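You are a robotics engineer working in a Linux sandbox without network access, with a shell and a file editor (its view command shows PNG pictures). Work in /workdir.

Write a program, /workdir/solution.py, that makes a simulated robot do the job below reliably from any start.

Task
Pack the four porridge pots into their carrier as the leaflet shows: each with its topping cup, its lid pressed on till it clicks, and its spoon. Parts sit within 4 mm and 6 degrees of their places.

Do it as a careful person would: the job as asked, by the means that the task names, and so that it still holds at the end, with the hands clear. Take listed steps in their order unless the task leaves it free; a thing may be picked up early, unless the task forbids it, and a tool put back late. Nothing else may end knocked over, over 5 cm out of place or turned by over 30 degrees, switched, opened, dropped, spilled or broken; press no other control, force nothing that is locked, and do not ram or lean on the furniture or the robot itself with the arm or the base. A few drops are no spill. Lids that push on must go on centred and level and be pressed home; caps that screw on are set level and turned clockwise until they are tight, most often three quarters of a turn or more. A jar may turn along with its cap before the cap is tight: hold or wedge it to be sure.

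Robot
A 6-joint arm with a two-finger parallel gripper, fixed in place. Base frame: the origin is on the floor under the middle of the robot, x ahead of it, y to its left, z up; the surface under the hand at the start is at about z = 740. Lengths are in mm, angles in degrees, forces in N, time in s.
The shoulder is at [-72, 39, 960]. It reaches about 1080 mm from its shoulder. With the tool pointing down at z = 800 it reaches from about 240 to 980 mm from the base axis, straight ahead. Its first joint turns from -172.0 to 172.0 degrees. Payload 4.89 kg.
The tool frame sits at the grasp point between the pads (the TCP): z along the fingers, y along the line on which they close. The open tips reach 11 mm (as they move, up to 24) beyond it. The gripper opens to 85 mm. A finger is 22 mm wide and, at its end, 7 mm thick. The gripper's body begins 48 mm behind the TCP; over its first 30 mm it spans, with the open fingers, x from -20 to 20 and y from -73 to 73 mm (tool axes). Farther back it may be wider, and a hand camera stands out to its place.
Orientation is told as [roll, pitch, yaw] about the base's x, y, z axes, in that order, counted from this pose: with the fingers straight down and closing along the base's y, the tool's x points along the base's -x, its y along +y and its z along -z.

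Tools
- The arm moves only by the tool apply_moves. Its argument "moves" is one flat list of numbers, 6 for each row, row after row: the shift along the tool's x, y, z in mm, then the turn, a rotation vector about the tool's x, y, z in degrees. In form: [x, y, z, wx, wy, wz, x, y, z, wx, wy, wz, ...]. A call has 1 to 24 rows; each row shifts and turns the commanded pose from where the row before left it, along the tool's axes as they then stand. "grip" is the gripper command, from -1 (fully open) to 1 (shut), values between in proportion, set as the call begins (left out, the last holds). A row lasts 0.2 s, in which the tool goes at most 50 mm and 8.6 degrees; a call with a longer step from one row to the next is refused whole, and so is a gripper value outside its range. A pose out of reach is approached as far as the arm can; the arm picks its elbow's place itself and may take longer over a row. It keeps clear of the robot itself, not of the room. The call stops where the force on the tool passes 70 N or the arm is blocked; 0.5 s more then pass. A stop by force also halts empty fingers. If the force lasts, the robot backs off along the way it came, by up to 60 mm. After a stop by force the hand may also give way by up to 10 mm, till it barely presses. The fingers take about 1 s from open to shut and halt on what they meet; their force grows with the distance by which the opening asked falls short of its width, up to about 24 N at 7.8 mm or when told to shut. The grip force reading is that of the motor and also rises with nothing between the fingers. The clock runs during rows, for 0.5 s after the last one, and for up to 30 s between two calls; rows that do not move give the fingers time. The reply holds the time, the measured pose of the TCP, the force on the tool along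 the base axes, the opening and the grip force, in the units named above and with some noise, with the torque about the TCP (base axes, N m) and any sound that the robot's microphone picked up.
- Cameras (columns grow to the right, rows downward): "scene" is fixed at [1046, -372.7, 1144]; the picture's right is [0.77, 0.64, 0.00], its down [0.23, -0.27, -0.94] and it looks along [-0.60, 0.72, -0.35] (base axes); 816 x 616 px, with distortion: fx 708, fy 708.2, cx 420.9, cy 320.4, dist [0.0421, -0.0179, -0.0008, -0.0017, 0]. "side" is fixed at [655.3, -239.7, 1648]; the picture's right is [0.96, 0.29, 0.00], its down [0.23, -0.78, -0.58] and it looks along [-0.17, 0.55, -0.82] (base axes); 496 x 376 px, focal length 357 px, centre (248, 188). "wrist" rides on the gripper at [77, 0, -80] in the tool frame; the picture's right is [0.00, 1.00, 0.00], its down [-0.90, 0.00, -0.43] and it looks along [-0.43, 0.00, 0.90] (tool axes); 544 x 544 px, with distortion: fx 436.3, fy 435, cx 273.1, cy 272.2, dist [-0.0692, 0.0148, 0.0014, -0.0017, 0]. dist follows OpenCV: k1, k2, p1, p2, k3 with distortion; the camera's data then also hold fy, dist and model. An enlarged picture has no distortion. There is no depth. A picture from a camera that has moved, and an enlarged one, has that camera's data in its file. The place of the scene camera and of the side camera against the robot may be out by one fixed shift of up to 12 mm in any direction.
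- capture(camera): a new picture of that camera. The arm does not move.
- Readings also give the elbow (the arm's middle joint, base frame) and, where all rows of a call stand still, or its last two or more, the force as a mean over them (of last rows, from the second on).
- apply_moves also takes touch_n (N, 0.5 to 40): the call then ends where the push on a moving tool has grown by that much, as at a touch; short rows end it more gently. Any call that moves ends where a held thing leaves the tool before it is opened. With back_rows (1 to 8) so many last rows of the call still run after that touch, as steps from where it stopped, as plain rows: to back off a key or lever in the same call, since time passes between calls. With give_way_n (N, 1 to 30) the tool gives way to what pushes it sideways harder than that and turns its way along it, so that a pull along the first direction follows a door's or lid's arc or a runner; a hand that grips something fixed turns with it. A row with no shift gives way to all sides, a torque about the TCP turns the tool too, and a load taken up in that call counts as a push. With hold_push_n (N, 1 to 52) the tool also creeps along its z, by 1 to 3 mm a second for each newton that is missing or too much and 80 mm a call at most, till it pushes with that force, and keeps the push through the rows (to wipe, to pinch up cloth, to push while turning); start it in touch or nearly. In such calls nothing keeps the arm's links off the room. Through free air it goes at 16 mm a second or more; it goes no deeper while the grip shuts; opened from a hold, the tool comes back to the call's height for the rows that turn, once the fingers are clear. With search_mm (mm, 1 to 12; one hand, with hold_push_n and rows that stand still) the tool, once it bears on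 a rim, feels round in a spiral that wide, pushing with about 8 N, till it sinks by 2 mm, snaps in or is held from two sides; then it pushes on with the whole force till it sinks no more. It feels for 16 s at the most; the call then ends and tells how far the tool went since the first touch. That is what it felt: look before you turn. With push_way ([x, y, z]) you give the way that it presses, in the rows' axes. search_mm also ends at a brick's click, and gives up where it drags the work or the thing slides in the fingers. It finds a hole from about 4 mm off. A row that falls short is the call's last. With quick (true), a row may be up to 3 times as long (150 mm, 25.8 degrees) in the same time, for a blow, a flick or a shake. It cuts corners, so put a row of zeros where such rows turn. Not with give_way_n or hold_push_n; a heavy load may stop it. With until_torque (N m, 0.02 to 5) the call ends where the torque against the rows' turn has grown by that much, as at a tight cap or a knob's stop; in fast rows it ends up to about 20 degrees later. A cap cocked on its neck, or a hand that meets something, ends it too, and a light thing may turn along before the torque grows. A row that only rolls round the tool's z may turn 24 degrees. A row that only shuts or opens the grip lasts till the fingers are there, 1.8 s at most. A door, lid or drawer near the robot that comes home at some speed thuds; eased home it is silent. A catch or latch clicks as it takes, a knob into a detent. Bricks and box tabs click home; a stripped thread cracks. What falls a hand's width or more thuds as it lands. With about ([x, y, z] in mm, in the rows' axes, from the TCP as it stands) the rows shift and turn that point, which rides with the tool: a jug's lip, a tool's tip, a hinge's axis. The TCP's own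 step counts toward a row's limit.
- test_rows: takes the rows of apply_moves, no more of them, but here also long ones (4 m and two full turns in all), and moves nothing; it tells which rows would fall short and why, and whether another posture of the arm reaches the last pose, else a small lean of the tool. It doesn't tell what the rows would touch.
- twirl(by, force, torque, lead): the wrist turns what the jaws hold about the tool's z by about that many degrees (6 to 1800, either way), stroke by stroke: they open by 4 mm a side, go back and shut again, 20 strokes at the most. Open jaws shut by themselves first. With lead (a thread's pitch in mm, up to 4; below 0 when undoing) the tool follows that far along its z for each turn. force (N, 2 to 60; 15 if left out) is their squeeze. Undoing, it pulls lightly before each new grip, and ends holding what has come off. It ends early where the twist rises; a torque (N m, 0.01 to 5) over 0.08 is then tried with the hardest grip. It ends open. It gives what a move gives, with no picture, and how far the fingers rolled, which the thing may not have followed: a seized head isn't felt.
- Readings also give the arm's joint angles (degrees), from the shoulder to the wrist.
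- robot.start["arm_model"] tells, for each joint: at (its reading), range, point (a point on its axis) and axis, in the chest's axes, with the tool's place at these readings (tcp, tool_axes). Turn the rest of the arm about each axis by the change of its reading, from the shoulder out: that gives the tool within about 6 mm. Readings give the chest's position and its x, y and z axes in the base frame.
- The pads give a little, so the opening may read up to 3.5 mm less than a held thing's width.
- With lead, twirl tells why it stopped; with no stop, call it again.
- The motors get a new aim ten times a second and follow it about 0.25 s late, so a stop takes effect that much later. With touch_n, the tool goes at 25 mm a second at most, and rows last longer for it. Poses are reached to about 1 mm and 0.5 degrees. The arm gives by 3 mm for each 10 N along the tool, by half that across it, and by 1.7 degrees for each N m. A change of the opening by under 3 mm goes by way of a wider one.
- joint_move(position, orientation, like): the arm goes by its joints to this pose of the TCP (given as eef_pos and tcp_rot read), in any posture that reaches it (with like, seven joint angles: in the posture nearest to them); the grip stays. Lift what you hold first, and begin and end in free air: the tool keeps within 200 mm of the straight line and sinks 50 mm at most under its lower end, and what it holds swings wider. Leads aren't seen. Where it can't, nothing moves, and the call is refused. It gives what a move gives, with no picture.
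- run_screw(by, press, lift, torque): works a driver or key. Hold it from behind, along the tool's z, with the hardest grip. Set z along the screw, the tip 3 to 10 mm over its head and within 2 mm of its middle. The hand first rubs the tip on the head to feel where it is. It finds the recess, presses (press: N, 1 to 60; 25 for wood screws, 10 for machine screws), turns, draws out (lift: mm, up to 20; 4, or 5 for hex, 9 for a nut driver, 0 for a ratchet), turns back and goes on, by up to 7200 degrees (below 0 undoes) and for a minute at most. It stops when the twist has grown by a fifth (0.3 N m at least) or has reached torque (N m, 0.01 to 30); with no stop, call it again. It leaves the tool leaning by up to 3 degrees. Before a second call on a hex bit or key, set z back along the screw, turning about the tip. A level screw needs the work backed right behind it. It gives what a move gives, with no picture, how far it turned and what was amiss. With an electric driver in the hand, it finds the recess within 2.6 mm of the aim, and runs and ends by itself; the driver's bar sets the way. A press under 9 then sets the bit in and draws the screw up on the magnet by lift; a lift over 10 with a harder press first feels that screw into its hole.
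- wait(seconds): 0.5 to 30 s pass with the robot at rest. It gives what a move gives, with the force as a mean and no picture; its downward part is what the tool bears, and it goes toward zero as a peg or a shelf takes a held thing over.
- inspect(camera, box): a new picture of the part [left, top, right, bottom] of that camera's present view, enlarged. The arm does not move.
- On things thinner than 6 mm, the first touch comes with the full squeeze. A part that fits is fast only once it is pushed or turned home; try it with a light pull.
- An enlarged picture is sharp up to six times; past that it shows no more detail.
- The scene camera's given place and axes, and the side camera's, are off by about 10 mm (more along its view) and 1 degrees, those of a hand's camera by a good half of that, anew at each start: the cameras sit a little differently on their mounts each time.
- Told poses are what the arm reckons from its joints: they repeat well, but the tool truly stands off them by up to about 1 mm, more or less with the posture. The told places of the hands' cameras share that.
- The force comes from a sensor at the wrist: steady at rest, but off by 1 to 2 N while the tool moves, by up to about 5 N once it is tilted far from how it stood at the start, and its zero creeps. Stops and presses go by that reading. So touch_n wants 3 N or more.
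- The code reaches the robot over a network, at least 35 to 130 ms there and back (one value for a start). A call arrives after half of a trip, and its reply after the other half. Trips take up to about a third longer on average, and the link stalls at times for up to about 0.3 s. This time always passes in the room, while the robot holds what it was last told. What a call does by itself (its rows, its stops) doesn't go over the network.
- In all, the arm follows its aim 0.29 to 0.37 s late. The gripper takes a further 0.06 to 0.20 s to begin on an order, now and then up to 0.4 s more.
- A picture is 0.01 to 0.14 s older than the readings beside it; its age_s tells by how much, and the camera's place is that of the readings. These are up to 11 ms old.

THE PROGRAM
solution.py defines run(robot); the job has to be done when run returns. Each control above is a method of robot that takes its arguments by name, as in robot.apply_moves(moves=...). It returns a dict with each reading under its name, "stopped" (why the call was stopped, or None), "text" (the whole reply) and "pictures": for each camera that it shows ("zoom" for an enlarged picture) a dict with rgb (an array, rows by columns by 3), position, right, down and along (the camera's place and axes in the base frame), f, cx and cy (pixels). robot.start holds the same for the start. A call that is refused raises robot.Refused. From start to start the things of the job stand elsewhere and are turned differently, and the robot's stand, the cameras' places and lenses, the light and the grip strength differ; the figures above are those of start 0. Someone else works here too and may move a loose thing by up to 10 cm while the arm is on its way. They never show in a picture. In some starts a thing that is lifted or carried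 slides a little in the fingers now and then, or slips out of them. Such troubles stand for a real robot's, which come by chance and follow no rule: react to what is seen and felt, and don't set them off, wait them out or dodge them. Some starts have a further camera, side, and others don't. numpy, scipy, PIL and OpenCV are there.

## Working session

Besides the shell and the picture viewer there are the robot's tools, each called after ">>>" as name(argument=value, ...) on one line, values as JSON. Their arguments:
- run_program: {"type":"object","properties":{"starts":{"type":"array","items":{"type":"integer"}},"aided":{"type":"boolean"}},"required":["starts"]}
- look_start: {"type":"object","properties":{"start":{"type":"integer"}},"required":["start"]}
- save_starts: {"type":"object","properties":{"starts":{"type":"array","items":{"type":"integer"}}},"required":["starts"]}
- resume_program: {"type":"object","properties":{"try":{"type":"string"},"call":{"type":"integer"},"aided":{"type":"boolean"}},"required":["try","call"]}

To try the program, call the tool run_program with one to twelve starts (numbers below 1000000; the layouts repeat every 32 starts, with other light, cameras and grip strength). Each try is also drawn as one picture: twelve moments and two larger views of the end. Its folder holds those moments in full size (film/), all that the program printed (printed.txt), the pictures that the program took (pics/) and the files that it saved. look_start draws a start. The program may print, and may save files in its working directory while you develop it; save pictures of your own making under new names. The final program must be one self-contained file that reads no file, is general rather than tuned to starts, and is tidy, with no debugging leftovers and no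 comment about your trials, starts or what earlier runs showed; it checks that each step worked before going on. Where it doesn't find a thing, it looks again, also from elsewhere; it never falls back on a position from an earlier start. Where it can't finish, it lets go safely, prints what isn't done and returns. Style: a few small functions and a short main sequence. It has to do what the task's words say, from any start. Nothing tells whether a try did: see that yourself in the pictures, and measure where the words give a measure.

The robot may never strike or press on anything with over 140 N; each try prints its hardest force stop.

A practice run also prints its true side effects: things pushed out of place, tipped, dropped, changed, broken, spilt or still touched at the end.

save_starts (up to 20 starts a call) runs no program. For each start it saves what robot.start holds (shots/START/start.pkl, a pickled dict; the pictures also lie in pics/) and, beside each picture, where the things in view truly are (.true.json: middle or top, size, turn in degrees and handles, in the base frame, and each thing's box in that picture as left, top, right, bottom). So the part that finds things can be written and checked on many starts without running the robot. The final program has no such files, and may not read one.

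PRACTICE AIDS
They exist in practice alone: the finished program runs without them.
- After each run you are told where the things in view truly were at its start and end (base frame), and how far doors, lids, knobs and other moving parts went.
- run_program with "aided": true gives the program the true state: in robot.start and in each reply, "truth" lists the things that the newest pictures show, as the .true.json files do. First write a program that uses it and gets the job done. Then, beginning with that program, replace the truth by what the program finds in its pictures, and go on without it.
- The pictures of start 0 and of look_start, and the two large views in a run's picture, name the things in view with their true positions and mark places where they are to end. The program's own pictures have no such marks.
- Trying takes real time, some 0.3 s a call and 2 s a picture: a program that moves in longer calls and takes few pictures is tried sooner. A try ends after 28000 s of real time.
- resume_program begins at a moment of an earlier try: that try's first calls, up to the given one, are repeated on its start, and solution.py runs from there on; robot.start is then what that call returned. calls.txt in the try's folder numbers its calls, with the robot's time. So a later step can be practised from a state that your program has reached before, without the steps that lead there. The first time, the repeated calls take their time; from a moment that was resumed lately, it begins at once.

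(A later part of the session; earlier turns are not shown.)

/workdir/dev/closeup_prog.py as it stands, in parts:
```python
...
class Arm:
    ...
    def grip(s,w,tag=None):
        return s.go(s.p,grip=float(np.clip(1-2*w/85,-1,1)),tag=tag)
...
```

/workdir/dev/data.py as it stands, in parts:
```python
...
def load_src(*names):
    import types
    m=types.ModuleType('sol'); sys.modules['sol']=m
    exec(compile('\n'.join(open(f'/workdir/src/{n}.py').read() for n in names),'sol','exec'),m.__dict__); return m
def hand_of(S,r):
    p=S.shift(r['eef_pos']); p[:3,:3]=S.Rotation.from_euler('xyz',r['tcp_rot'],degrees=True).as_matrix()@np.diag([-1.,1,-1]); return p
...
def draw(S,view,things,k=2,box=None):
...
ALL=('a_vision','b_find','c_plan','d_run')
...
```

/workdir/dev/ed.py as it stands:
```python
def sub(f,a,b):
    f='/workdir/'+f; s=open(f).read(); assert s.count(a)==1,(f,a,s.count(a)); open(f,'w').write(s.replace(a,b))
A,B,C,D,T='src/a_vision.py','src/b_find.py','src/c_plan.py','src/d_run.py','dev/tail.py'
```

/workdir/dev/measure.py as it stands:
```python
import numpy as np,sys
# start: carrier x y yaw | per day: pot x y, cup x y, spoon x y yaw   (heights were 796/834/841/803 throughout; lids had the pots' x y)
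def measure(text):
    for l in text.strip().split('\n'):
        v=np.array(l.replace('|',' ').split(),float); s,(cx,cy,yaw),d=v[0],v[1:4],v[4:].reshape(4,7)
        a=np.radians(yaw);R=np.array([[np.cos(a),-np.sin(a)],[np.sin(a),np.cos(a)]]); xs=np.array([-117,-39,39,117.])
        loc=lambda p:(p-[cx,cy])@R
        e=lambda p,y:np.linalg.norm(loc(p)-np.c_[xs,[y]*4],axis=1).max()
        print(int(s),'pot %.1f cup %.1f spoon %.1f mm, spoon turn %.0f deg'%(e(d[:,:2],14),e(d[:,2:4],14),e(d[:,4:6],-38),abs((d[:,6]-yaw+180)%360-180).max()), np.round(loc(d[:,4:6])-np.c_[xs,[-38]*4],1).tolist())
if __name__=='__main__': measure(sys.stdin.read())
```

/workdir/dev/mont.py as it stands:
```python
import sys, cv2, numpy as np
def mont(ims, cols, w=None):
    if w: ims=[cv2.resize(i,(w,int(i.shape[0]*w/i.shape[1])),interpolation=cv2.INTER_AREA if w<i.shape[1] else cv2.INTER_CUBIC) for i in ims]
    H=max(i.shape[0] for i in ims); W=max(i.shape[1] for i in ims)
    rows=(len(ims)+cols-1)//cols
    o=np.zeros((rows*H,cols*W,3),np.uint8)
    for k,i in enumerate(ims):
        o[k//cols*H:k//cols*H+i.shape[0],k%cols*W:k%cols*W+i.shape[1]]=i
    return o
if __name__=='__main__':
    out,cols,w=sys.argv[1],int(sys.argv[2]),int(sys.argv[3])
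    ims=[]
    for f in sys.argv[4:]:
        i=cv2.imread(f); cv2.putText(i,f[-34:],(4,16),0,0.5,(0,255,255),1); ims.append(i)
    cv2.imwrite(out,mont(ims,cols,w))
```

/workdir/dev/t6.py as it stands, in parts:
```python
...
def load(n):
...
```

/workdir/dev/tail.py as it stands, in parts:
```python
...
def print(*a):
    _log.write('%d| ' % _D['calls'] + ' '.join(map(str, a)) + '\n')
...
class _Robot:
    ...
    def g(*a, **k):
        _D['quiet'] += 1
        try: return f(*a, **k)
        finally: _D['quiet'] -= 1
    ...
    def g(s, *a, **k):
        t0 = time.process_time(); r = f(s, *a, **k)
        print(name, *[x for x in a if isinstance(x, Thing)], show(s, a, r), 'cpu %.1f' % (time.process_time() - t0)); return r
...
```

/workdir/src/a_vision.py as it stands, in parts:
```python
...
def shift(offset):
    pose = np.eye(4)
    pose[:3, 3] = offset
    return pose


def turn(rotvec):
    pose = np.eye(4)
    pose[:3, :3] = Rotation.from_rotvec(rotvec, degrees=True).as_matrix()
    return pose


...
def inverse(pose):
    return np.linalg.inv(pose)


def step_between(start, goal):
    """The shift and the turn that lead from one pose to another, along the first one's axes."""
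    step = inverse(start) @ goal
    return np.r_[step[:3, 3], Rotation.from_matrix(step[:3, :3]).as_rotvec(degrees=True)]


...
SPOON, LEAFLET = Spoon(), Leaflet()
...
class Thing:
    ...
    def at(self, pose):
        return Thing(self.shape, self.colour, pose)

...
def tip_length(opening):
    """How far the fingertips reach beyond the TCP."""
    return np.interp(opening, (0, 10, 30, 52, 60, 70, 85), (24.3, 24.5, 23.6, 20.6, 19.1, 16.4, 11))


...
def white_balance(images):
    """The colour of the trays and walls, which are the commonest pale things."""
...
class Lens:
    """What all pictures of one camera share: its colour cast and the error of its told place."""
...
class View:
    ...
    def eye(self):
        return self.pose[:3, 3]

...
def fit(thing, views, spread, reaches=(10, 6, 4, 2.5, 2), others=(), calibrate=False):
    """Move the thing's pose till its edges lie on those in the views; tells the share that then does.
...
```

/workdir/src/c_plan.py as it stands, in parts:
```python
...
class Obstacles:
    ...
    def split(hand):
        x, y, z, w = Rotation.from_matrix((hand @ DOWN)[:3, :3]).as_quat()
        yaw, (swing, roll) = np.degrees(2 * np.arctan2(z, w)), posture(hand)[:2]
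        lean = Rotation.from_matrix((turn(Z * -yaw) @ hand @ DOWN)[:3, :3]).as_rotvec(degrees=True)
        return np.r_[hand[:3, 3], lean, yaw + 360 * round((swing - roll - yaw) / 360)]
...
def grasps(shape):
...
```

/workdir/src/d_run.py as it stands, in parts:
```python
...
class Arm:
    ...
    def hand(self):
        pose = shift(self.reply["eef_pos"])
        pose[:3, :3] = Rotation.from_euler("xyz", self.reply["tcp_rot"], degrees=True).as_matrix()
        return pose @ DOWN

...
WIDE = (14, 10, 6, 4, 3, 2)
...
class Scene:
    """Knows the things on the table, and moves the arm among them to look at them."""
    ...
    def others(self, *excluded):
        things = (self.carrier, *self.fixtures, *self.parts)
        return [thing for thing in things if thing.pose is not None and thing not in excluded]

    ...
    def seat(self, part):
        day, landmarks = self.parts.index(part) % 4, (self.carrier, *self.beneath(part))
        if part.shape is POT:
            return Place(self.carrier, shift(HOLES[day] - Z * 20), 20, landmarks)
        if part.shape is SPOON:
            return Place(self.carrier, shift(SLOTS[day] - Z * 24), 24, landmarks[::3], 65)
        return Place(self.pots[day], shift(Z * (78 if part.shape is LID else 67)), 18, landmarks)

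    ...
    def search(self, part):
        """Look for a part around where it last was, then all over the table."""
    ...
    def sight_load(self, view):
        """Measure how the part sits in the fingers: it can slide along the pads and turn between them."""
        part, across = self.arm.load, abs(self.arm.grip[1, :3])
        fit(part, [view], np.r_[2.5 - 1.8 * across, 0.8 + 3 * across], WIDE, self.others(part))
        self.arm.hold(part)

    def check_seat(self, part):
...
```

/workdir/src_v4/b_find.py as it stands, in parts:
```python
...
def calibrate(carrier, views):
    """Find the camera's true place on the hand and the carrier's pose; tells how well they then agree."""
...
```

```bash
cd /workdir && cat > dev/t30.py <<'EOF'
import pickle,glob,numpy as np,sys,re
np.set_printoptions(suppress=True,precision=1,linewidth=200)
for d in sorted(sum((glob.glob(f'/workdir/runs/{r}_start*') for r in sys.argv[1:]),[])):
    L=pickle.load(open(d+'/looks.pkl','rb')); log=open(d+'/log.txt').read().split('\n')
    for k,l in enumerate(L):
        if l['by']!='check_seat': continue
        line=[x for x in log if re.match(r'\d+\| check_seat',x) and int(x.split('|')[0])>=l['n']][0]
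        if 'spoon' not in line: continue
        car=[u for u in l['truth'] if u['name']=='pot carrier']
        sp=[u for u in l['truth'] if 'spoon' in u['name']]
        if not sp or not car: print('no truth');continue
        u=min(sp,key=lambda u:np.linalg.norm((np.array(u['centre'])-l['hand'][:3,3])[:2]))
        cp=dict(l['things'])['None carrier']
        loc=np.linalg.inv(cp)@np.r_[u['centre'],1]; x=min([-117,-39,39,117],key=lambda x:abs(x-loc[0]))
        i=log.index(line); j=max(n for n in range(i) if '| plan' in log[n])
        lows=[re.search(r'lower (\w+) off (\[.*\])',x).groups() for x in log[j:i] if '| lower' in x]
        print(d[-11:],l['n'],line.split()[2],'tilt',u['tilt'],'off',loc[:2]-[x,-37.05],'| est',' '.join(line.split()[5:-2]),'|',re.search(r'lean \d+',log[j]).group(),len(lows),lows[-1][1])
EOF
python3 dev/t30.py 024 029 030
```

```text
024_start15 234 red tilt 0 off [ 1.1 -0.2] | est off [-0.2 0.2 0. ] tilt 0.7 | lean 0 2 [-0.3  0.3 -0.9]
024_start15 249 yellow tilt 3 off [0.1 2.1] | est off [1.5 2.1 0.1] tilt 2.6 | lean 0 1 [-0.4  0.1  0.2]
024_start15 265 green tilt 0 off [ 0.6 -0.2] | est off [-0.4 -0.2 0. ] tilt 0.3 | lean 0 1 [ 0.5  0.3 -0.6]
024_start15 280 blue tilt 0 off [ 1.1 -0.9] | est off [-0.6 -0.4 0. ] tilt 0.3 | lean 0 1 [ 0.3 -0.4 -0.2]
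024_start16 285 red tilt 0 off [ 1.5 -0.4] | est off [-0.4 -0.4 -0. ] tilt 0.4 | lean 0 1 [ 0.6 -0.2  0.1]
024_start16 300 yellow tilt 3 off [1.1 2.6] | est off [1.7 2.1 0.1] tilt 3.0 | lean 0 1 [-0.5  0.4  0.1]
024_start16 314 green tilt 0 off [0.9 1.5] | est off [0.7 0.5 0. ] tilt 0.6 | lean 0 1 [-1.   1.1 -0.6]
024_start16 330 blue tilt 0 off [ 0.3 -0.1] | est off [ 0.2 -0.5 -0. ] tilt 0.7 | lean 0 1 [-0.1  0.1  1.7]
024_start20 267 red tilt 0 off [-0.6  0.4] | est off [-0.3 -0.4 0. ] tilt 0.4 | lean 0 1 [ 0.  -0.6 -0.2]
024_start20 281 yellow tilt 0 off [0.8 0.6] | est off [-0.8 -0.1 0. ] tilt 0.6 | lean 0 1 [ 0.4  0.2 -0.3]
024_start20 296 green tilt 0 off [0.5 0.6] | est off [-1.2 -0.3 0. ] tilt 0.5 | lean 0 1 [ 0.2 -0.5  0. ]
024_start20 311 blue tilt 0 off [0.4 0.8] | est off [-0.5 -0.3 0. ] tilt 0.4 | lean 0 1 [ 1.  -0.   1.1]
029_start27 288 red tilt 0 off [-0.1  0.1] | est off [ 0.5 -0.1 0.1] tilt 0.1 | lean 0 1 [0.2 0.  0.4]
029_start27 303 yellow tilt 0 off [ 0.2 -0.4] | est off [0.1 0. 0. ] tilt 0.6 | lean 0 1 [0.4 0.3 0.5]
029_start27 318 green tilt 0 off [ 0.9 -0.9] | est off [-0.6 0.4 0. ] tilt 0.6 | lean 0 1 [ 0.7 -0.8  0.2]
029_start27 333 blue tilt 0 off [0.7 0.4] | est off [ 0.8 -0.6 0. ] tilt 0.5 | lean 0 1 [0.5 0.8 0.2]
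029_start28 326 red tilt 2 off [0.2 1.8] | est off [1. 2. 0.1] tilt 1.9 | lean 0 1 [-0.7  0.3 -0. ]
029_start28 341 yellow tilt 2 off [0.8 2.3] | est off [1.4 1.7 0.1] tilt 2.4 | lean 0 1 [-0.1  0.3 -0.6]
029_start28 356 green tilt 0 off [1.3 0.2] | est off [0. 0.6 0.1] tilt 0.1 | lean 0 1 [ 0.6  0.6 -0.1]
029_start28 376 blue tilt 2 off [1.3 2.3] | est off [1.5 1.2 0.1] tilt 1.9 | lean 0 2 [ 0.5  0.1 -0.8]
029_start29 338 red tilt 0 off [-0.2  1.5] | est off [-0.3 0.5 -0. ] tilt 1.1 | lean 0 1 [-0.2  1.3  0.2]
029_start29 354 yellow tilt 0 off [-1.   0.7] | est off [ 0. -0. -0.] tilt 0.5 | lean 0 1 [-0.6  0.  -0.4]
029_start29 368 green tilt 0 off [0.3 0.4] | est off [-0.4 0.4 -0. ] tilt 0.6 | lean 0 1 [-0.2 -0.1 -0.8]
029_start29 383 blue tilt 0 off [0.9 1. ] | est off [0.6 0.2 0. ] tilt 0.5 | lean 0 1 [ 1.  -0.1 -0.7]
030_start56 291 red tilt 0 off [-0.7 -0.8] | est off [0.2 0.5 0. ] tilt 0.0 | lean 0 2 [-0.6 -0.7 -1.1]
030_start56 309 yellow tilt 0 off [-1.6 -0.7] | est off [ 0.2 -0.3 0. ] tilt 0.2 | lean 0 1 [-0.8 -0.2 -0.1]
030_start56 325 green tilt 2 off [-0.6 -3. ] | est off [0.8 2. 0.1] tilt 2.0 | lean 0 1 [-0.1  0.   0.5]
030_start56 343 blue tilt 0 off [-1.2 -1.3] | est off [0.2 0.5 0. ] tilt 0.4 | lean 0 1 [ 0.1 -1.   0.2]
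030_start62 320 red tilt 0 off [-0.8  0.8] | est off [-0.6 0.5 0. ] tilt 0.4 | lean 0 1 [-0.3  1.2  0. ]
030_start62 420 yellow tilt 0 off [-1.2  0.1] | est off [ 0.5 -0.6 0. ] tilt 0.4 | lean 0 1 [-1.2 -0.6 -0.1]
030_start62 434 green tilt 0 off [-0.7  0.1] | est off [ 0.3 -0.2 0. ] tilt 0.5 | lean 0 1 [-0.3  0.1  0. ]
030_start62 456 blue tilt 0 off [ 0.1 -1.2] | est off [ 0.4 -0.1 0. ] tilt 0.1 | lean 0 2 [-0.9  0.3  2.6]
030_start63 281 red tilt 0 off [-0.1  0.4] | est off [0.3 0.6 0.1] tilt 0.3 | lean 0 1 [-0.4  0.7  1.7]
030_start63 296 yellow tilt 0 off [ 0.6 -1. ] | est off [-0.4 -0.8 0. ] tilt 0.4 | lean 0 1 [-0.8  0.1  0.1]
030_start63 312 green tilt 0 off [ 1.1 -0. ] | est off [-0. 0.4 0. ] tilt 0.2 | lean 0 1 [0.4 0.4 0.1]
030_start63 327 blue tilt 0 off [ 0.2 -1.1] | est off [-0.4 -0.1 0.1] tilt 0.3 | lean 0 1 [-0.2 -0.1  0.3]
030_start65 248 red tilt 0 off [0.5 0.6] | est off [0. 0.8 0. ] tilt 0.2 | lean 0 1 [0.9 0.3 0.2]
030_start65 263 yellow tilt 1 off [ 0.  -0.4] | est off [ 0.3 -0.7 0. ] tilt 1.0 | lean 0 1 [-0.2  0.5  0.6]
030_start65 278 green tilt 0 off [-1.5 -0.4] | est off [ 0.7 -0.2 0. ] tilt 0.6 | lean 0 1 [-0.7 -0.1 -0.3]
030_start65 293 blue tilt 0 off [0.1 0.4] | est off [0.5 0.4 0.1] tilt 0.2 | lean 12 1 [-1.3  0.1  1.6]
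030_start66 310 red tilt 4 off [1.5 1.1] | est off [-1.4 3.2 0. ] tilt 2.3 | lean 0 1 [ 0.  -0.4  0.5]
030_start66 325 yellow tilt 0 off [ 0.6 -2.7] | est off [ 0.5 -0.1 0. ] tilt 0.7 | lean 0 1 [ 0.2 -0.7  2.6]
030_start66 341 green tilt 1 off [-0.1 -3.4] | est off [-0.2 -0.7 -0. ] tilt 1.9 | lean 0 1 [-1.   0.4 -0.1]
030_start66 355 blue tilt 0 off [ 0.7 -2.8] | est off [0.3 0. 0. ] tilt 0.3 | lean 0 1 [-0.1 -0.4 -0.4]
030_start68 230 red tilt 3 off [-0.1  2.9] | est off [1.9 2.1 0.1] tilt 3.1 | lean 0 1 [0.  0.6 0. ]
030_start68 245 yellow tilt 0 off [2.  0.8] | est off [-0.1 0.6 0. ] tilt 0.4 | lean 0 1 [ 0.7  0.6 -0.2]
030_start68 259 green tilt 0 off [0.2 0.9] | est off [-0. -0.1 0. ] tilt 1.1 | lean 0 1 [-0.5  0.3  0.1]
030_start68 274 blue tilt 0 off [ 1.4 -0.7] | est off [-0.4 -0.8 -0. ] tilt 0.8 | lean 0 1 [ 0.6 -0.5 -0.9]
030_start69 247 red tilt 1 off [0.4 2. ] | est off [1.4 1.1 0.1] tilt 0.8 | lean 0 1 [ 0.2  0.7 -0.3]
030_start69 263 yellow tilt 0 off [0.2 0.6] | est off [-0.1 -0.3 0. ] tilt 0.2 | lean 0 1 [ 0.6  0.5 -0. ]
030_start69 279 green tilt 0 off [-0.1  0.6] | est off [-0.5 -0.2 0. ] tilt 0.3 | lean 0 1 [-0.1 -0.2  0. ]
030_start69 294 blue tilt 0 off [-0.3  1.8] | est off [0.4 0.6 0. ] tilt 0.2 | lean 0 1 [ 0.4  0.9 -1.1]
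030_start71 268 red tilt 0 off [0.4 0.4] | est off [-0.1 -0. 0. ] tilt 0.7 | lean 0 1 [ 1.  -0.1 -0.5]
030_start71 283 yellow tilt 3 off [-1.   3.5] | est off [ 2.3 -1.5 0.1] tilt 3.3 | lean 0 1 [-0.5  0.2 -0.5]
030_start71 298 green tilt 0 off [-0.5  1.3] | est off [ 0.5 -0.4 -0. ] tilt 1.0 | lean 0 1 [-0.1  0.3 -0.9]
030_start71 314 blue tilt 0 off [-0.1  1.8] | est off [ 0.7 -0.8 -0. ] tilt 1.2 | lean 0 1 [ 0.1  1.1 -0.9]
```

```bash
cd /workdir; cat dev/resume.py; cat dev/e3.py; grep -E "^(29[5-9]|30[0-9]|310)\|" runs/030_start66/log.txt | cut -c1-190
```

```text
# ---- resume harness
def _restore(s):
    folder, n = _RESUME
    looks = pickle.load(open(f'/workdir/runs/{folder}/looks.pkl', 'rb')); l = [l for l in looks if l['n'] <= n][-1]
    s.arm.lens.tint, s.arm.lens.error = l['tint'], l['error']; _D['calls'] = n
    g = cv2.imread(f'/workdir/runs/{folder}/ground.png', 0)[::-1]; g = np.repeat(np.repeat(g, 2, 0), 2, 1)
    s.ground = np.where(g > 200, 3000, 740).astype(np.int16); names = {str(p): p for p in s.parts}; s.named = names
    for k in [k for k in looks if k['n'] <= n and len(k['things']) > 17]:
        for name, pose in k['things']:
            if name in names: names[name].pose = pose
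    for name, pose in l['things']:
        if name == 'None carrier': s.carrier.pose = pose
        elif name not in names: s.fixtures.append(Thing(globals()[name.split()[1].upper()], None, pose))
    s.packed = [p for p in s.parts if p.pose is not None and s.in_seat(p)]
    for p in s.parts:
        if p not in s.packed and (p.pose is None or p.tilt > 30 or str(p) in _LOOK): s.search(p)
    if '_experiment' in globals() and not _experiment(s): raise Setback('experiment over')
Scene.survey = _restore
def _ai(s, robot): s.robot, s.reply, s.heard, s.lens, s.load, s.grip = robot, robot.start, '', Lens(np.ones(3)), None, None
Arm.__init__ = _ai

def _loose(s, lid, above, aside=0):
    grasp, place = approach(s, lid); take(s, lid, grasp); hover(s, place)
    s.arm.glide(s.arm.hand_for(place.pose @ shift(X * aside), above), 3, touch_n=5); print('INJECT loose', lid, above, aside, repr(s.arm.heard)); s.arm.release(); s.check_seat(lid)
    attempt(s, lid)
def _experiment(s):
    _loose(s, s.lids[0], 5); _loose(s, s.lids[1], 9); _loose(s, s.lids[2], 20, 2); _loose(s, s.lids[3], 20, 5)
297|    fit red spoon 4 0.74 by [-0.2 -0.2 -0. ] 0.3 ERR [-2.8  0.5  0.5] tilt 0/0
297|    fit red spoon 1 0.65 by [-0.5 -0.1 -0.1] 0.5 ERR [-3.2  0.4  0.4] tilt 0/0
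297|    fit red spoon 4 0.49 by [-0.3 -0.2  0. ] 3.6 ERR [-2.9  0.4  0.5] tilt 2/0
297|    fit red spoon 1 0.52 by [-0.2  0.  -0. ] 0.2 ERR [-3.1  0.5  0.5] tilt 2/0
297| examine red spoon 0.5 cpu 0.2
298|    mv {'touch_n': 5} [213.6, 648.9, 855.8] F [0.1, 0.4, 0.9] w 27.6
299|    fit red spoon 5 0.73 by [-0.1 -0.1 -0. ] 0.5 ERR [-2.9  0.4  0.5] tilt 0/0
299|    fit red spoon 1 0.66 by [-0.1 -0.2  0.2] 0.2 ERR [-3.   0.2  0.7] tilt 0/0
299|    fit red spoon 5 0.50 by [-0.2 -0.1 -0. ] 2.0 ERR [-3.   0.4  0.5] tilt 2/0
299|    fit red spoon 1 0.59 by [ 0.1 -0.3  0.2] 0.6 ERR [-2.8  0.1  0.7] tilt 1/0
299| examine red spoon 0.4 cpu 0.2
300|    mv {'grip': 1.0} [213.6, 648.9, 855.9] F [0.1, 0.4, 0.9] w 6.5
303|    fit red spoon 1 0.63 by [0.5 1.4 0.4] 0.5 ERR [-1.4  1.3  0.7] tilt 0/0
303|    fit None carrier 1 0.67 by [ 0.4 -0.   0. ] 0.1 ERR [-1.1  1.3  0.5] tilt 0/0
303|    fit red lid 1 0.66 by [ 0.2  0.1 -0. ] 0.0 ERR [-0.8  1.6 -0.3] tilt 1/0
304|    mv {'touch_n': 5} [453.7, 460.6, 891.5] F [0.1, 0.5, 0.5] w 6.5
305|    mv {'touch_n': 5} [452.9, 460.6, 881.0] F [0.2, 0.3, 0.3] w 6.5
306|    mv {'touch_n': 7} [453.4, 460.5, 855.0] F [0.2, 0.3, 1.1] w 6.5
307| lower True off [ 0.  -0.4  0.5] cpu 0.1
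308|    mv {'grip': 0.68} [453.4, 460.5, 855.0] F [0.1, 0.4, 0.3] w 13.9
310|    fit None carrier 1 0.72 by [-0.  0.  0.] 0.0 ERR [-1.1  1.3  0.5] tilt 0/0
310|    fit red lid 1 0.68 by [ 0.2  0.1 -0. ] 0.0 ERR [-0.7  1.6 -0.3] tilt 1/0
310|    fit red spoon 1 0.59 by [-1.4  3.2  0. ] 2.6 ERR [-2.1  0.8  0.5] tilt 2/4
310| check_seat red spoon True off [-1.4  3.2  0. ] tilt 2.3 cpu 0.1
310| plan yellow spoon z 81 lean 0 w 6 slant 1/0 roll 125/13 stretch 635/580 to carrier tilt 0 cpu 0.1
```

```bash
cd /workdir && cat runs/031_start112/printed.txt; ls runs/031_start112/pics | grep png | tail -62 | tr '\n' ' '; sed -n 268,372p runs/031_start112/calls.txt | awk '{printf "%s:%s ", $1, substr($4,1,1)}'
```

```text
Setback: the green pot slipped out of the fingers.
Setback: the red spoon didn't go in.
203_wrist.png 205_wrist.png 210_wrist.png 218_wrist.png 220_wrist.png 222_wrist.png 228_wrist.png 235_wrist.png 237_wrist.png 240_wrist.png 244_wrist.png 252_wrist.png 254_wrist.png 256_wrist.png 261_wrist.png 269_wrist.png 271_wrist.png 273_wrist.png 278_wrist.png 286_wrist.png 288_wrist.png 290_wrist.png 294_wrist.png 302_wrist.png 304_wrist.png 306_wrist.png 310_wrist.png 317_wrist.png 325_wrist.png 334_wrist.png 340_wrist.png 346_wrist.png 353_wrist.png 359_wrist.png 366_wrist.png 375_wrist.png 377_wrist.png 379_wrist.png 382_wrist.png 384_wrist.png 386_wrist.png 391_wrist.png 400_wrist.png 402_wrist.png 404_wrist.png 407_wrist.png 409_wrist.png 414_wrist.png 422_wrist.png 424_wrist.png 426_wrist.png 431_wrist.png 438_wrist.png 441_wrist.png 443_wrist.png 447_wrist.png 453_wrist.png 459_wrist.png 461_wrist.png 464_wrist.png 468_wrist.png 475_wrist.png 268:a 269:a 270:c 271:a 272:a 273:a 274:w 275:a 276:c 277:a 278:w 279:a 280:w 281:a 282:w 283:a 284:c 285:a 286:w 287:a 288:w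 289:a 290:w 291:a 292:c 293:a 294:a 295:a 296:w 297:a 298:c 299:a 300:a 301:a 302:w 303:a 304:c 305:a 306:a 307:a 308:w 309:a 310:c 311:a 312:a 313:a 314:w 315:a 316:c 317:a 318:a 319:a 320:w 321:a 322:c 323:a 324:a 325:a 326:w 327:a 328:a 329:a 330:a 331:c 332:a 333:c 334:a 335:c 336:a 337:c 338:a 339:c 340:a 341:c 342:a 343:a 344:a 345:a 346:c 347:a 348:a 349:a 350:w 351:a 352:a 353:a 354:c 355:a 356:c 357:a 358:c 359:a 360:a 361:c 362:a 363:c 364:a 365:a 366:a 367:a 368:c 369:a 370:a 371:a 372:w 
```

```bash
cd /workdir && python3 - <<'EOF'
import cv2,numpy as np
ns=[306,310,317,325,334,346,359,366,386,391,400,414]
ims=[]
for n in ns:
    im=cv2.imread(f'runs/031_start112/pics/{n}_wrist.png')[110:470,110:440].copy()
    cv2.putText(im,str(n),(5,25),0,0.8,(0,0,0),2); ims.append(im)
cv2.imwrite('view/a.png',np.vstack([np.hstack(ims[k:k+4]) for k in (0,4,8)]))
EOF
```

```text
(no output)
```

View /workdir/view/a.png

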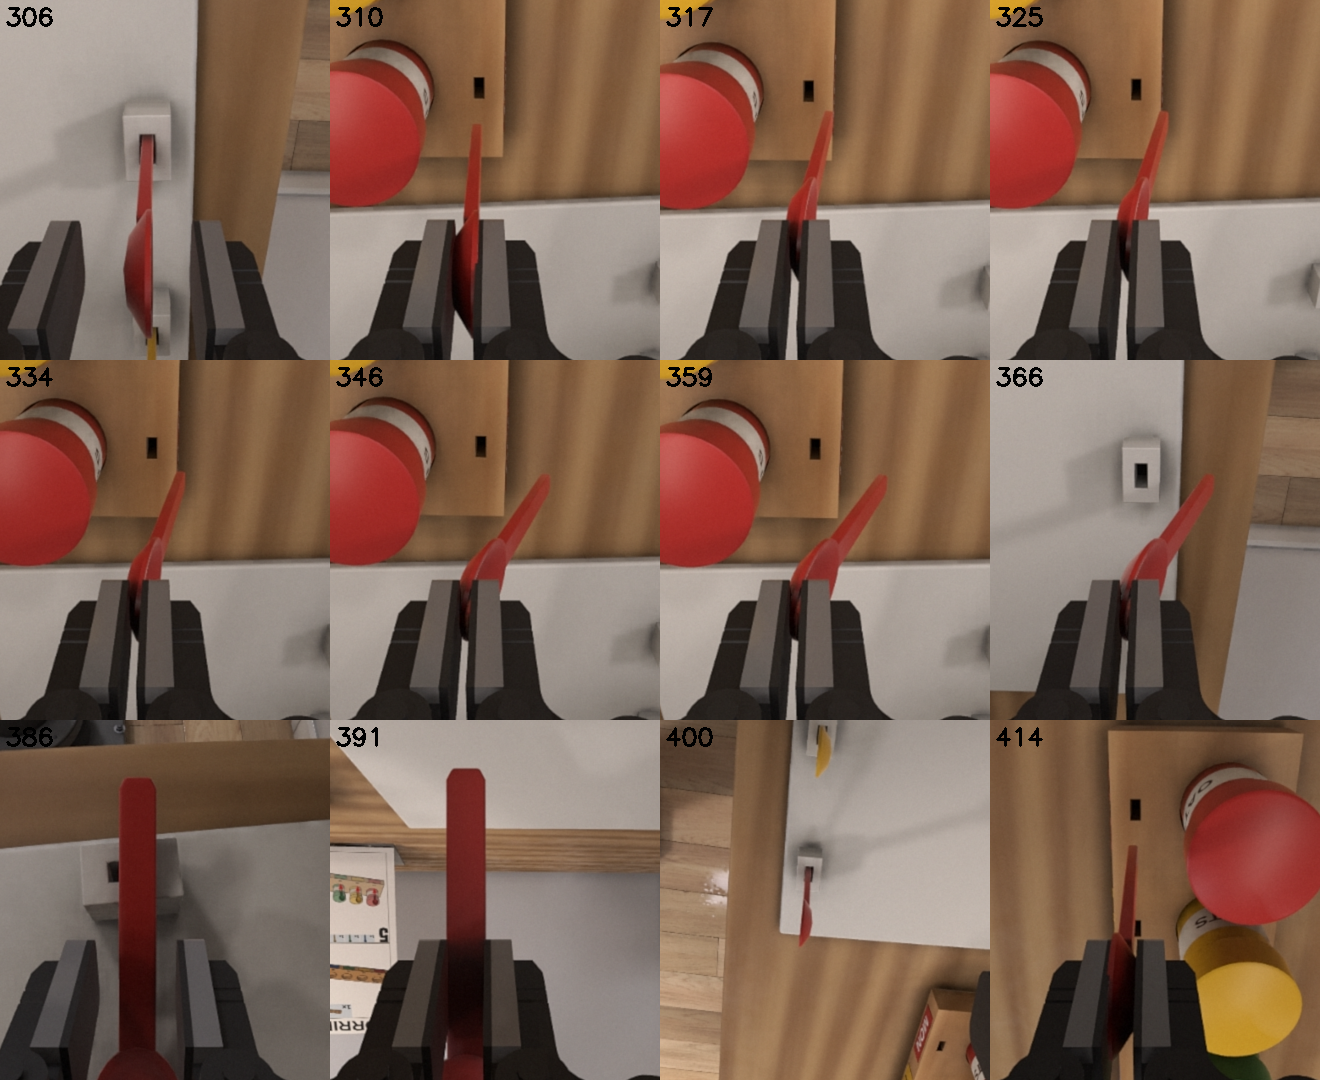

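```bash
cd /workdir && cat > dev/t31.py <<'EOF'
import pickle,glob,numpy as np,sys,re
np.set_printoptions(suppress=True,precision=1,linewidth=200)
Q={}
for d in sorted(sum((glob.glob(f'/workdir/runs/{r}_start*') for r in sys.argv[1:]),[])):
    try: L=pickle.load(open(d+'/looks.pkl','rb'))
    except Exception: continue
    log=open(d+'/log.txt').read().split('\n')
    for l in L:
        if l.get('by')!='hover': continue
        x=[x for x in log if x.startswith(f"{l['n']}|    fit {l['load']}")]
        if not x: continue
        m=re.search(r' 1 ([\d.]+) by \[(.*?)\] ([\d.]+) (ERR \[(.*?)\] tilt (\d+)/(\d+))?',x[0])
        q,by,rot=float(m[1]),np.array(m[2].split(),float),float(m[3]); err=np.array(m[5].split(),float) if m[5] else np.zeros(3)
        Q.setdefault(l['load'].split()[1],[]).append(q)
        if np.linalg.norm(by)>3.5 or rot>5 or np.linalg.norm(err)>4.5 or q<0.35: print(d[-11:],l['n'],l['load'],'q',q,'by',by,'rot',rot,'err',err,m[6],m[7],'w',l['opening'])
for k,v in Q.items(): print(k,len(v),np.percentile(v,[0,2,10,50,90]).round(2).tolist())
EOF
python3 dev/t31.py 019 020 024 025 027 029 030
```

```text
019_start12 226 blue lid q 0.75 by [ 0.4 -0.1  0.4] rot 0.3 err [-53.9 -53.6  44.6] 1 0 w 59.2
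019_start14 219 blue lid q 0.75 by [0.1 0.3 0.3] rot 0.8 err [-60.5  52.9  42.6] 1 0 w 57.9
019_start17 223 blue lid q 0.78 by [0.1 0.  0.1] rot 0.0 err [-59.1 -47.8  42.7] 0 0 w 58.9
020_start18 207 blue lid q 0.77 by [-0.5 -0.3 -0.1] rot 0.6 err [ 56.  -56.6  42.7] 1 0 w 58.4
020_start18 213 blue lid q 0.78 by [0.2 0.  0.1] rot 0.1 err [ 55.5 -56.3  43.3] 0 0 w 58.4
020_start18 219 blue lid q 0.8 by [-0.1 -0.1  0. ] rot 0.1 err [ 55.7 -56.7  43.2] 0 0 w 58.4
020_start18 225 blue lid q 0.77 by [-0.2  0.   0.1] rot 0.1 err [ 55.7 -56.6  42.3] 1 0 w 58.4
020_start19 204 blue lid q 0.75 by [-0.3  0.4  0.6] rot 0.2 err [ 52.7 -56.3  43.3] 0 0 w 58.8
024_start15 206 blue lid q 0.77 by [-0.7  0.2 -0.1] rot 0.7 err [ 54.8 -55.1  42.7] 1 0 w 59.1
024_start16 262 blue lid q 0.75 by [-1.2 -0.4  0.2] rot 2.8 err [ 51.6 -53.6  43.3] 2 0 w 59.2
024_start20 245 blue lid q 0.73 by [-1.   1.   3.9] rot 1.7 err [ 52.9 -55.2  46.6] 2 0 w 58.0
025_start23 431 blue lid q 0.68 by [-0.1  0.1 -0.2] rot 0.3 err [ 55.6 -54.3  42. ] 1 0 w 58.9
025_start24 202 hazelnut cup q 0.59 by [ 0.9  0.7 -3.2] rot 7.3 err [1.  0.5 0.1] 7 10 w 51.9
025_start24 771 blue lid q 0.77 by [ 0.8  0.7 -0.1] rot 1.5 err [-177.5   12.7  114.7] 2 130 w 59.2
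027_start25 231 blue lid q 0.79 by [ 0.5 -0.6  0. ] rot 0.1 err [ 56.4 -55.9  42.9] 0 0 w 58.0
027_start26 225 blue lid q 0.74 by [-0.2  1.1  0.1] rot 0.0 err [-52.8 -53.   42.1] 1 0 w 59.2
029_start27 266 blue lid q 0.74 by [ 0.1 -0.3 -0.2] rot 0.1 err [-57.2 -55.4  42. ] 0 0 w 59.3
029_start28 304 blue lid q 0.76 by [ 0.6 -0.1  0. ] rot 0.1 err [ 54.8 -53.9  43.1] 0 0 w 58.0
029_start29 315 blue lid q 0.74 by [ 0.1 -0.4 -0.1] rot 0.7 err [ 54.8 -55.2  42.5] 1 0 w 59.1
030_start56 261 blue lid q 0.77 by [-0.4  0.2  0.1] rot 0.3 err [-68.7  39.1  42.9] 0 0 w 59.2
030_start62 57 red pot q 0.5 by [-2.3 -0.6 -6.5] rot 1.5 err [-1.1 -1.2  5.3] 1 2 w 56.0
030_start62 63 red pot q 0.76 by [ 1.4  1.8 -5. ] rot 0.8 err [-0.  -0.   0.4] 1 1 w 56.0
030_start62 184 chocolate cup q 0.78 by [-0.5 -0.  -3.9] rot 0.3 err [ 0.2 -0.4  0.4] 0 0 w 50.8
030_start62 297 blue lid q 0.72 by [0.2 0.1 0.1] rot 0.2 err [57.9 52.4 42.4] 0 0 w 59.2
030_start62 392 yellow spoon q 0.82 by [ 0.7  0.1 -0.1] rot 0.3 err [ 3.5  3.2 -0.7] 1 0 w 9.9
030_start63 259 blue lid q 0.77 by [ 0.2  0.7 -0.1] rot 0.0 err [ 63.1 -44.8  43.2] 0 0 w 59.2
030_start65 225 blue lid q 0.75 by [ 0.5 -0.6  0.3] rot 0.2 err [52.9 59.8 44.1] 0 0 w 58.4
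030_start66 287 blue lid q 0.75 by [-0.1  0.4  0.4] rot 0.3 err [68.8 29.8 43.5] 0 0 w 59.2
030_start68 208 blue lid q 0.74 by [-0.5 -0.2 -0.1] rot 0.5 err [ 54.  -55.4  43.4] 1 0 w 58.1
030_start69 226 blue lid q 0.75 by [-0.7 -0.1 -0.2] rot 0.1 err [ 54.3 -55.3  41.7] 0 0 w 59.2
030_start71 246 blue lid q 0.73 by [-0.5  0.2  0.3] rot 0.8 err [-47.  -61.9  42.8] 1 0 w 58.9
pot 107 [0.47, 0.59, 0.72, 0.78, 0.82]
cup 93 [0.44, 0.53, 0.61, 0.74, 0.8]
lid 143 [0.4, 0.59, 0.68, 0.75, 0.8]
spoon 124 [0.41, 0.43, 0.51, 0.75, 0.82]
```

>>> save_starts(starts=[112])

```text
shots/112: start.pkl, pics/000_scene.true.json, pics/000_wrist.true.json, pics/000_side.true.json
```

```bash
cd /workdir; cat dev/data.py; cat runs/031_start112/pics/310_wrist.json; ls runs/031_start112/pics | grep png | head -22 | tr '\n' ' '
```

```text
import pickle,glob,sys,numpy as np,cv2
sys.path.insert(0,'/workdir/dev')
from mont import mont
def load_src(*names):
    import types
    m=types.ModuleType('sol'); sys.modules['sol']=m
    exec(compile('\n'.join(open(f'/workdir/src/{n}.py').read() for n in names),'sol','exec'),m.__dict__); return m
def hand_of(S,r):
    p=S.shift(r['eef_pos']); p[:3,:3]=S.Rotation.from_euler('xyz',r['tcp_rot'],degrees=True).as_matrix()@np.diag([-1.,1,-1]); return p
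def survey(S,f):
    st,out=pickle.load(open(f,'rb'))
    lens=S.Lens(S.white_balance([o['pic']['rgb'] for o in out]))
    T=list(st['truth'])
    for o in out:
        for t in o['truth']:
            if not any(u['name']==t['name'] and np.linalg.norm(np.array(u['centre'])-t['centre'])<5 for u in T): T.append(t)
    return st,T,[S.View(o['pic'],lens,hand_of(S,o['move']),o['move']['width']) for o in out]
def draw(S,view,things,k=2,box=None):
    im=cv2.resize(view.rgb[...,::-1].copy(),None,fx=k,fy=k,interpolation=cv2.INTER_CUBIC)
    im[cv2.resize(view.free,None,fx=k,fy=k)<.5]//=2
    for t in things:
        if t.pose is None: continue
        P,N,pol=S.contour(t,view,[o for o in things if o is not t and o.pose is not None])
        if not len(P): continue
        for (u,v),p in zip(view.project(S.apply(t.pose,P)),pol):
            cv2.circle(im,(int((u+.5)*k*16-8),int((v+.5)*k*16-8)),14,(255,0,255) if p else (255,255,0),-1,cv2.LINE_AA,4)
    return im
def calibrated(S,n):
    st,T,V=survey(S,f'/workdir/runs/009_start{n}/data.pkl'); t=[t for t in T if 'carrier' in t['name']][0]
    c=S.Thing(S.CARRIER,None,S.shift([*t['centre'][:2],740])@S.turn(S.Z*t['yaw']))
    S.fit(c,V[-2:],[20,20,.01,.01,.01,5],(24,16,12,8,6,4),calibrate=True)
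    S.fit(c,V,[20,20,.01,.01,.01,5],(6,4,3,2,2),calibrate=True)
    return st,T,V,c
STARTS=(32,33,34,37,39,40,41,42,43,44,47,48)
def replay(S,folder):
    """views of a dev run, each with .n (call), .truth, .things"""
    import json,os
    looks=pickle.load(open(f'{folder}/looks.pkl','rb'))
    files=[f for f in sorted(glob.glob(f'{folder}/pics/*_wrist.png'),key=lambda f:int(os.path.basename(f).split('_')[0]))][1:]
    lens=S.Lens(looks[-1]['tint']); lens.error=looks[-1]['error']
    def get(n):
        k=[l['n'] for l in looks].index(n); l=looks[k]
        pic=json.load(open(files[k][:-3]+'json')); pic['rgb']=cv2.imread(files[k])[...,::-1].copy()
        v=S.View(pic,lens,l['hand'],l['opening']); v.n=n; v.truth=l['truth']; v.things=l['things']; return v
    return [l['n'] for l in looks],get
def thing_named(S,name,pose=None):
    c,s=name.split(); sh=getattr(S,s.upper())
    if c in('banana','chocolate'): sh=S.PLAIN_CUP
    return S.Thing(sh,None if c=='None' else c,pose)
def things_of(S,v): return [thing_named(S,n,p) for n,p in v.things]
class FakeArm:
    def __init__(s,hand): s.hand=hand; s.load=None; s.opening=85
def scene_at(S,folder,n):
    """the Scene of a dev run as it was at the last look at or before call n"""
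    looks=pickle.load(open(f'{folder}/looks.pkl','rb')); l=[l for l in looks if l['n']<=n][-1]
    sc=S.Scene(FakeArm(l['hand']))
    g=cv2.imread(f'{folder}/ground.png',0)[::-1]; g=np.repeat(np.repeat(g,2,0),2,1)
    sc.ground=np.where(g>200,3000,740).astype(np.int16)
    names={str(p):p for p in sc.parts}
    for name,pose in l['things']:
        if name in names: names[name].pose=pose
        elif name=='None carrier': sc.carrier.pose=pose
        else: sc.fixtures.append(thing_named(S,name,pose))
    sc.named=names; sc.packed=[p for p in sc.parts if p.pose is not None and sc.in_seat(p)]
    return sc
ALL=('a_vision','b_find','c_plan','d_run')
def lowerings(folder,kind):
    """(call, part name) of the looks just before a part was lowered"""
    import re
    L=open(folder+'/log.txt').read().split('\n'); out=[]
    for i,l in enumerate(L):
        m=re.match(r'(\d+)\|    fit (\w+ %s) 1 '%kind,l)
        if m and 'fit None carrier' in L[i+1] and 'fit None' not in L[i-1] and "'touch_n': 5" in L[i-1]: out.append((int(m[1]),m[2]))
    return out
{"position": [515.5, 541.6, 1022.9], "right": [-0.7065, -0.7077, 0.0024], "down": [-0.6372, 0.6376, 0.4329], "along": [-0.308, 0.3042, -0.9015], "f": 436.3, "cx": 273.1, "cy": 272.2, "fy": 435.0, "dist": [-0.0692, 0.0148, 0.0014, -0.0017, 0], "model": "radial", "age_s": 0.101}000_scene.png 000_side.png 000_wrist.png 002_wrist.png 005_wrist.png 007_wrist.png 011_wrist.png 014_wrist.png 016_wrist.png 019_wrist.png 021_wrist.png 023_wrist.png 026_wrist.png 029_wrist.png 031_wrist.png 034_wrist.png 036_wrist.png 039_wrist.png 041_wrist.png 048_wrist.png 057_wrist.png 059_wrist.png 
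```

```bash
cd /workdir/dev && cat > p33.py <<'EOF'
from ed import *
sub(D, '''        """Measure how the part sits in the fingers: it can slide along the pads and turn between them."""
        part, across = self.arm.load, abs(self.arm.grip[1, :3])
        fit(part, [view], np.r_[2.5 - 1.8 * across, 0.8 + 3 * across], WIDE, self.others(part))
        self.arm.hold(part)
''', '''        """Measure how the part sits in the fingers: it can slide along the pads and turn between them,
        and a spoon that has slid down to their tips can swing aside."""
        part, across, tips = self.arm.load, abs(self.arm.grip[1, :3]), self.arm.hand @ shift(Z * tip_length(0))
        swings = (0, -10, 10, -20, 20) if part.shape is SPOON else (0,)
        fits = []
        for swing, slide in product(swings, (0, 7, 14, 21)):
            guess = part.at(tips @ turn(X * swing) @ inverse(tips) @ shift(Z * -slide) @ part.pose)
            spread = np.r_[2.5 - 1.8 * across, 0.8 + 3 * across] * (3 if swing else 1)
            fits.append((fit(guess, [view], spread, WIDE, self.others(part)) - 0.06 * (bool(slide) + bool(swing)), guess.pose))
        part.pose = max(fits, key=lambda pair: pair[0])[1]
        self.arm.hold(part)
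''')
EOF
python3 p33.py && cat > t32.py <<'EOF'
from data import *
import json,os,time
np.set_printoptions(suppress=True,precision=1,linewidth=200)
S=load_src(*ALL); F='/workdir/runs/031_start112/pics/'
st=pickle.load(open('/workdir/shots/112/start.pkl','rb')); lens=S.Lens(S.white_balance([st['pictures']['scene']['rgb']]))
cam=S.inverse(hand_of(S,st))@S.View(st['pictures']['wrist'],lens).told
def get(n,w):
    pic=json.load(open(F+'%03d_wrist.json'%n)); pic['rgb']=cv2.imread(F+'%03d_wrist.png'%n)[...,::-1].copy()
    return S.View(pic,lens,S.View(pic,lens).told@S.inverse(cam),w)
V=[get(n,85) for n in (2,5,7,11)]; car=S.Thing(S.CARRIER); print(S.calibrate(car,V))
V+=[get(n,85) for n in (14,16,19,21,23,26,29,31,34,36)]; lens.tint=S.white_balance([v.rgb for v in V]); S.fit(car,V,S.LEVEL,(4,3,2,2),calibrate=True)
class A(FakeArm):
    def hold(s,p): s.load,s.grip=p,S.inverse(s.hand)@p.pose
ims=[]; grip=None
for chain in (0,1):
  for n,w in ((310,6.5),(317,4.5),(325,4.5),(334,4),(340,4),(346,4),(359,4),(366,4)):
    v=get(n,w); arm=A(v.hand); sc=S.Scene(arm); sc.carrier.pose=car.pose
    sc.pots[0].pose=sc.seat(sc.pots[0]).pose; sc.lids[0].pose=sc.seat(sc.lids[0]).pose
    p=sc.spoons[0]; g0=min((S.inverse(g.tool) for g in S.grasps(S.SPOON)[:2]),key=lambda g:g[1,1])
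    p.pose=v.hand@(grip if chain and n>310 else g0); arm.hold(p); t=time.process_time(); sc.sight_load(v); grip=arm.grip
    print(n,'q %.2f'%S.fit(p.at(p.pose),[v],(.01,)*6,(3,2),sc.others(p)),'foot',grip[:3,3],'rot',S.step_between(np.eye(4),grip@S.inverse(g0))[3:],'cpu %.2f'%(time.process_time()-t))
    if chain: ims.append(draw(S,v,[p],2)[380:880,400:720])
cv2.imwrite('/workdir/view/a.png',np.vstack([np.hstack(ims[:4]),np.hstack(ims[4:])]))
EOF
python3 t32.py
```

```text
0.9396119761383004
310 q 0.70 foot [ -0.2   1.5 106.3] rot [-0.1 -0.5  0.4] cpu 0.27
317 q 0.63 foot [  5.6  11.  107.7] rot [-7.5  5.3 -0.5] cpu 0.27
325 q 0.76 foot [ -0.6  14.1 124.3] rot [-7.8 -0.5  0.2] cpu 0.25
334 q 0.79 foot [ -0.3  17.3 123.3] rot [-9.6 -0.5  0.4] cpu 0.27
340 q 0.66 foot [  5.5  24.6 105. ] rot [-15.9   1.2   0.3] cpu 0.26
346 q 0.75 foot [ -0.5  33.  119.4] rot [-18.7  -0.7   1. ] cpu 0.25
359 q 0.73 foot [  3.7  34.4 107.3] rot [-21.7   1.7   1. ] cpu 0.24
366 q 0.76 foot [ -0.3  34.9 118.9] rot [-19.6  -0.7   0.1] cpu 0.26
310 q 0.70 foot [ -0.2   1.5 106.3] rot [-0.1 -0.5  0.4] cpu 0.27
317 q 0.65 foot [  5.2  11.  108.6] rot [-7.2  4.  -0. ] cpu 0.30
325 q 0.73 foot [ -2.7  14.2 130.2] rot [-8.1  1.   0.2] cpu 0.29
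334 q 0.76 foot [ -3.1  17.6 131. ] rot [-9.8  0.4  0.3] cpu 0.31
340 q 0.44 foot [  6.9  31.2 125.6] rot [-17.5   5.    2. ] cpu 0.32
346 q 0.75 foot [ -2.8  33.6 124.8] rot [-19.   -0.    2.1] cpu 0.33
359 q 0.64 foot [ -4.4  36.2 124.4] rot [-20.5  -0.9   2.3] cpu 0.30
366 q 0.72 foot [ -2.3  35.7 124.1] rot [-20.2   0.2   1. ] cpu 0.26
```

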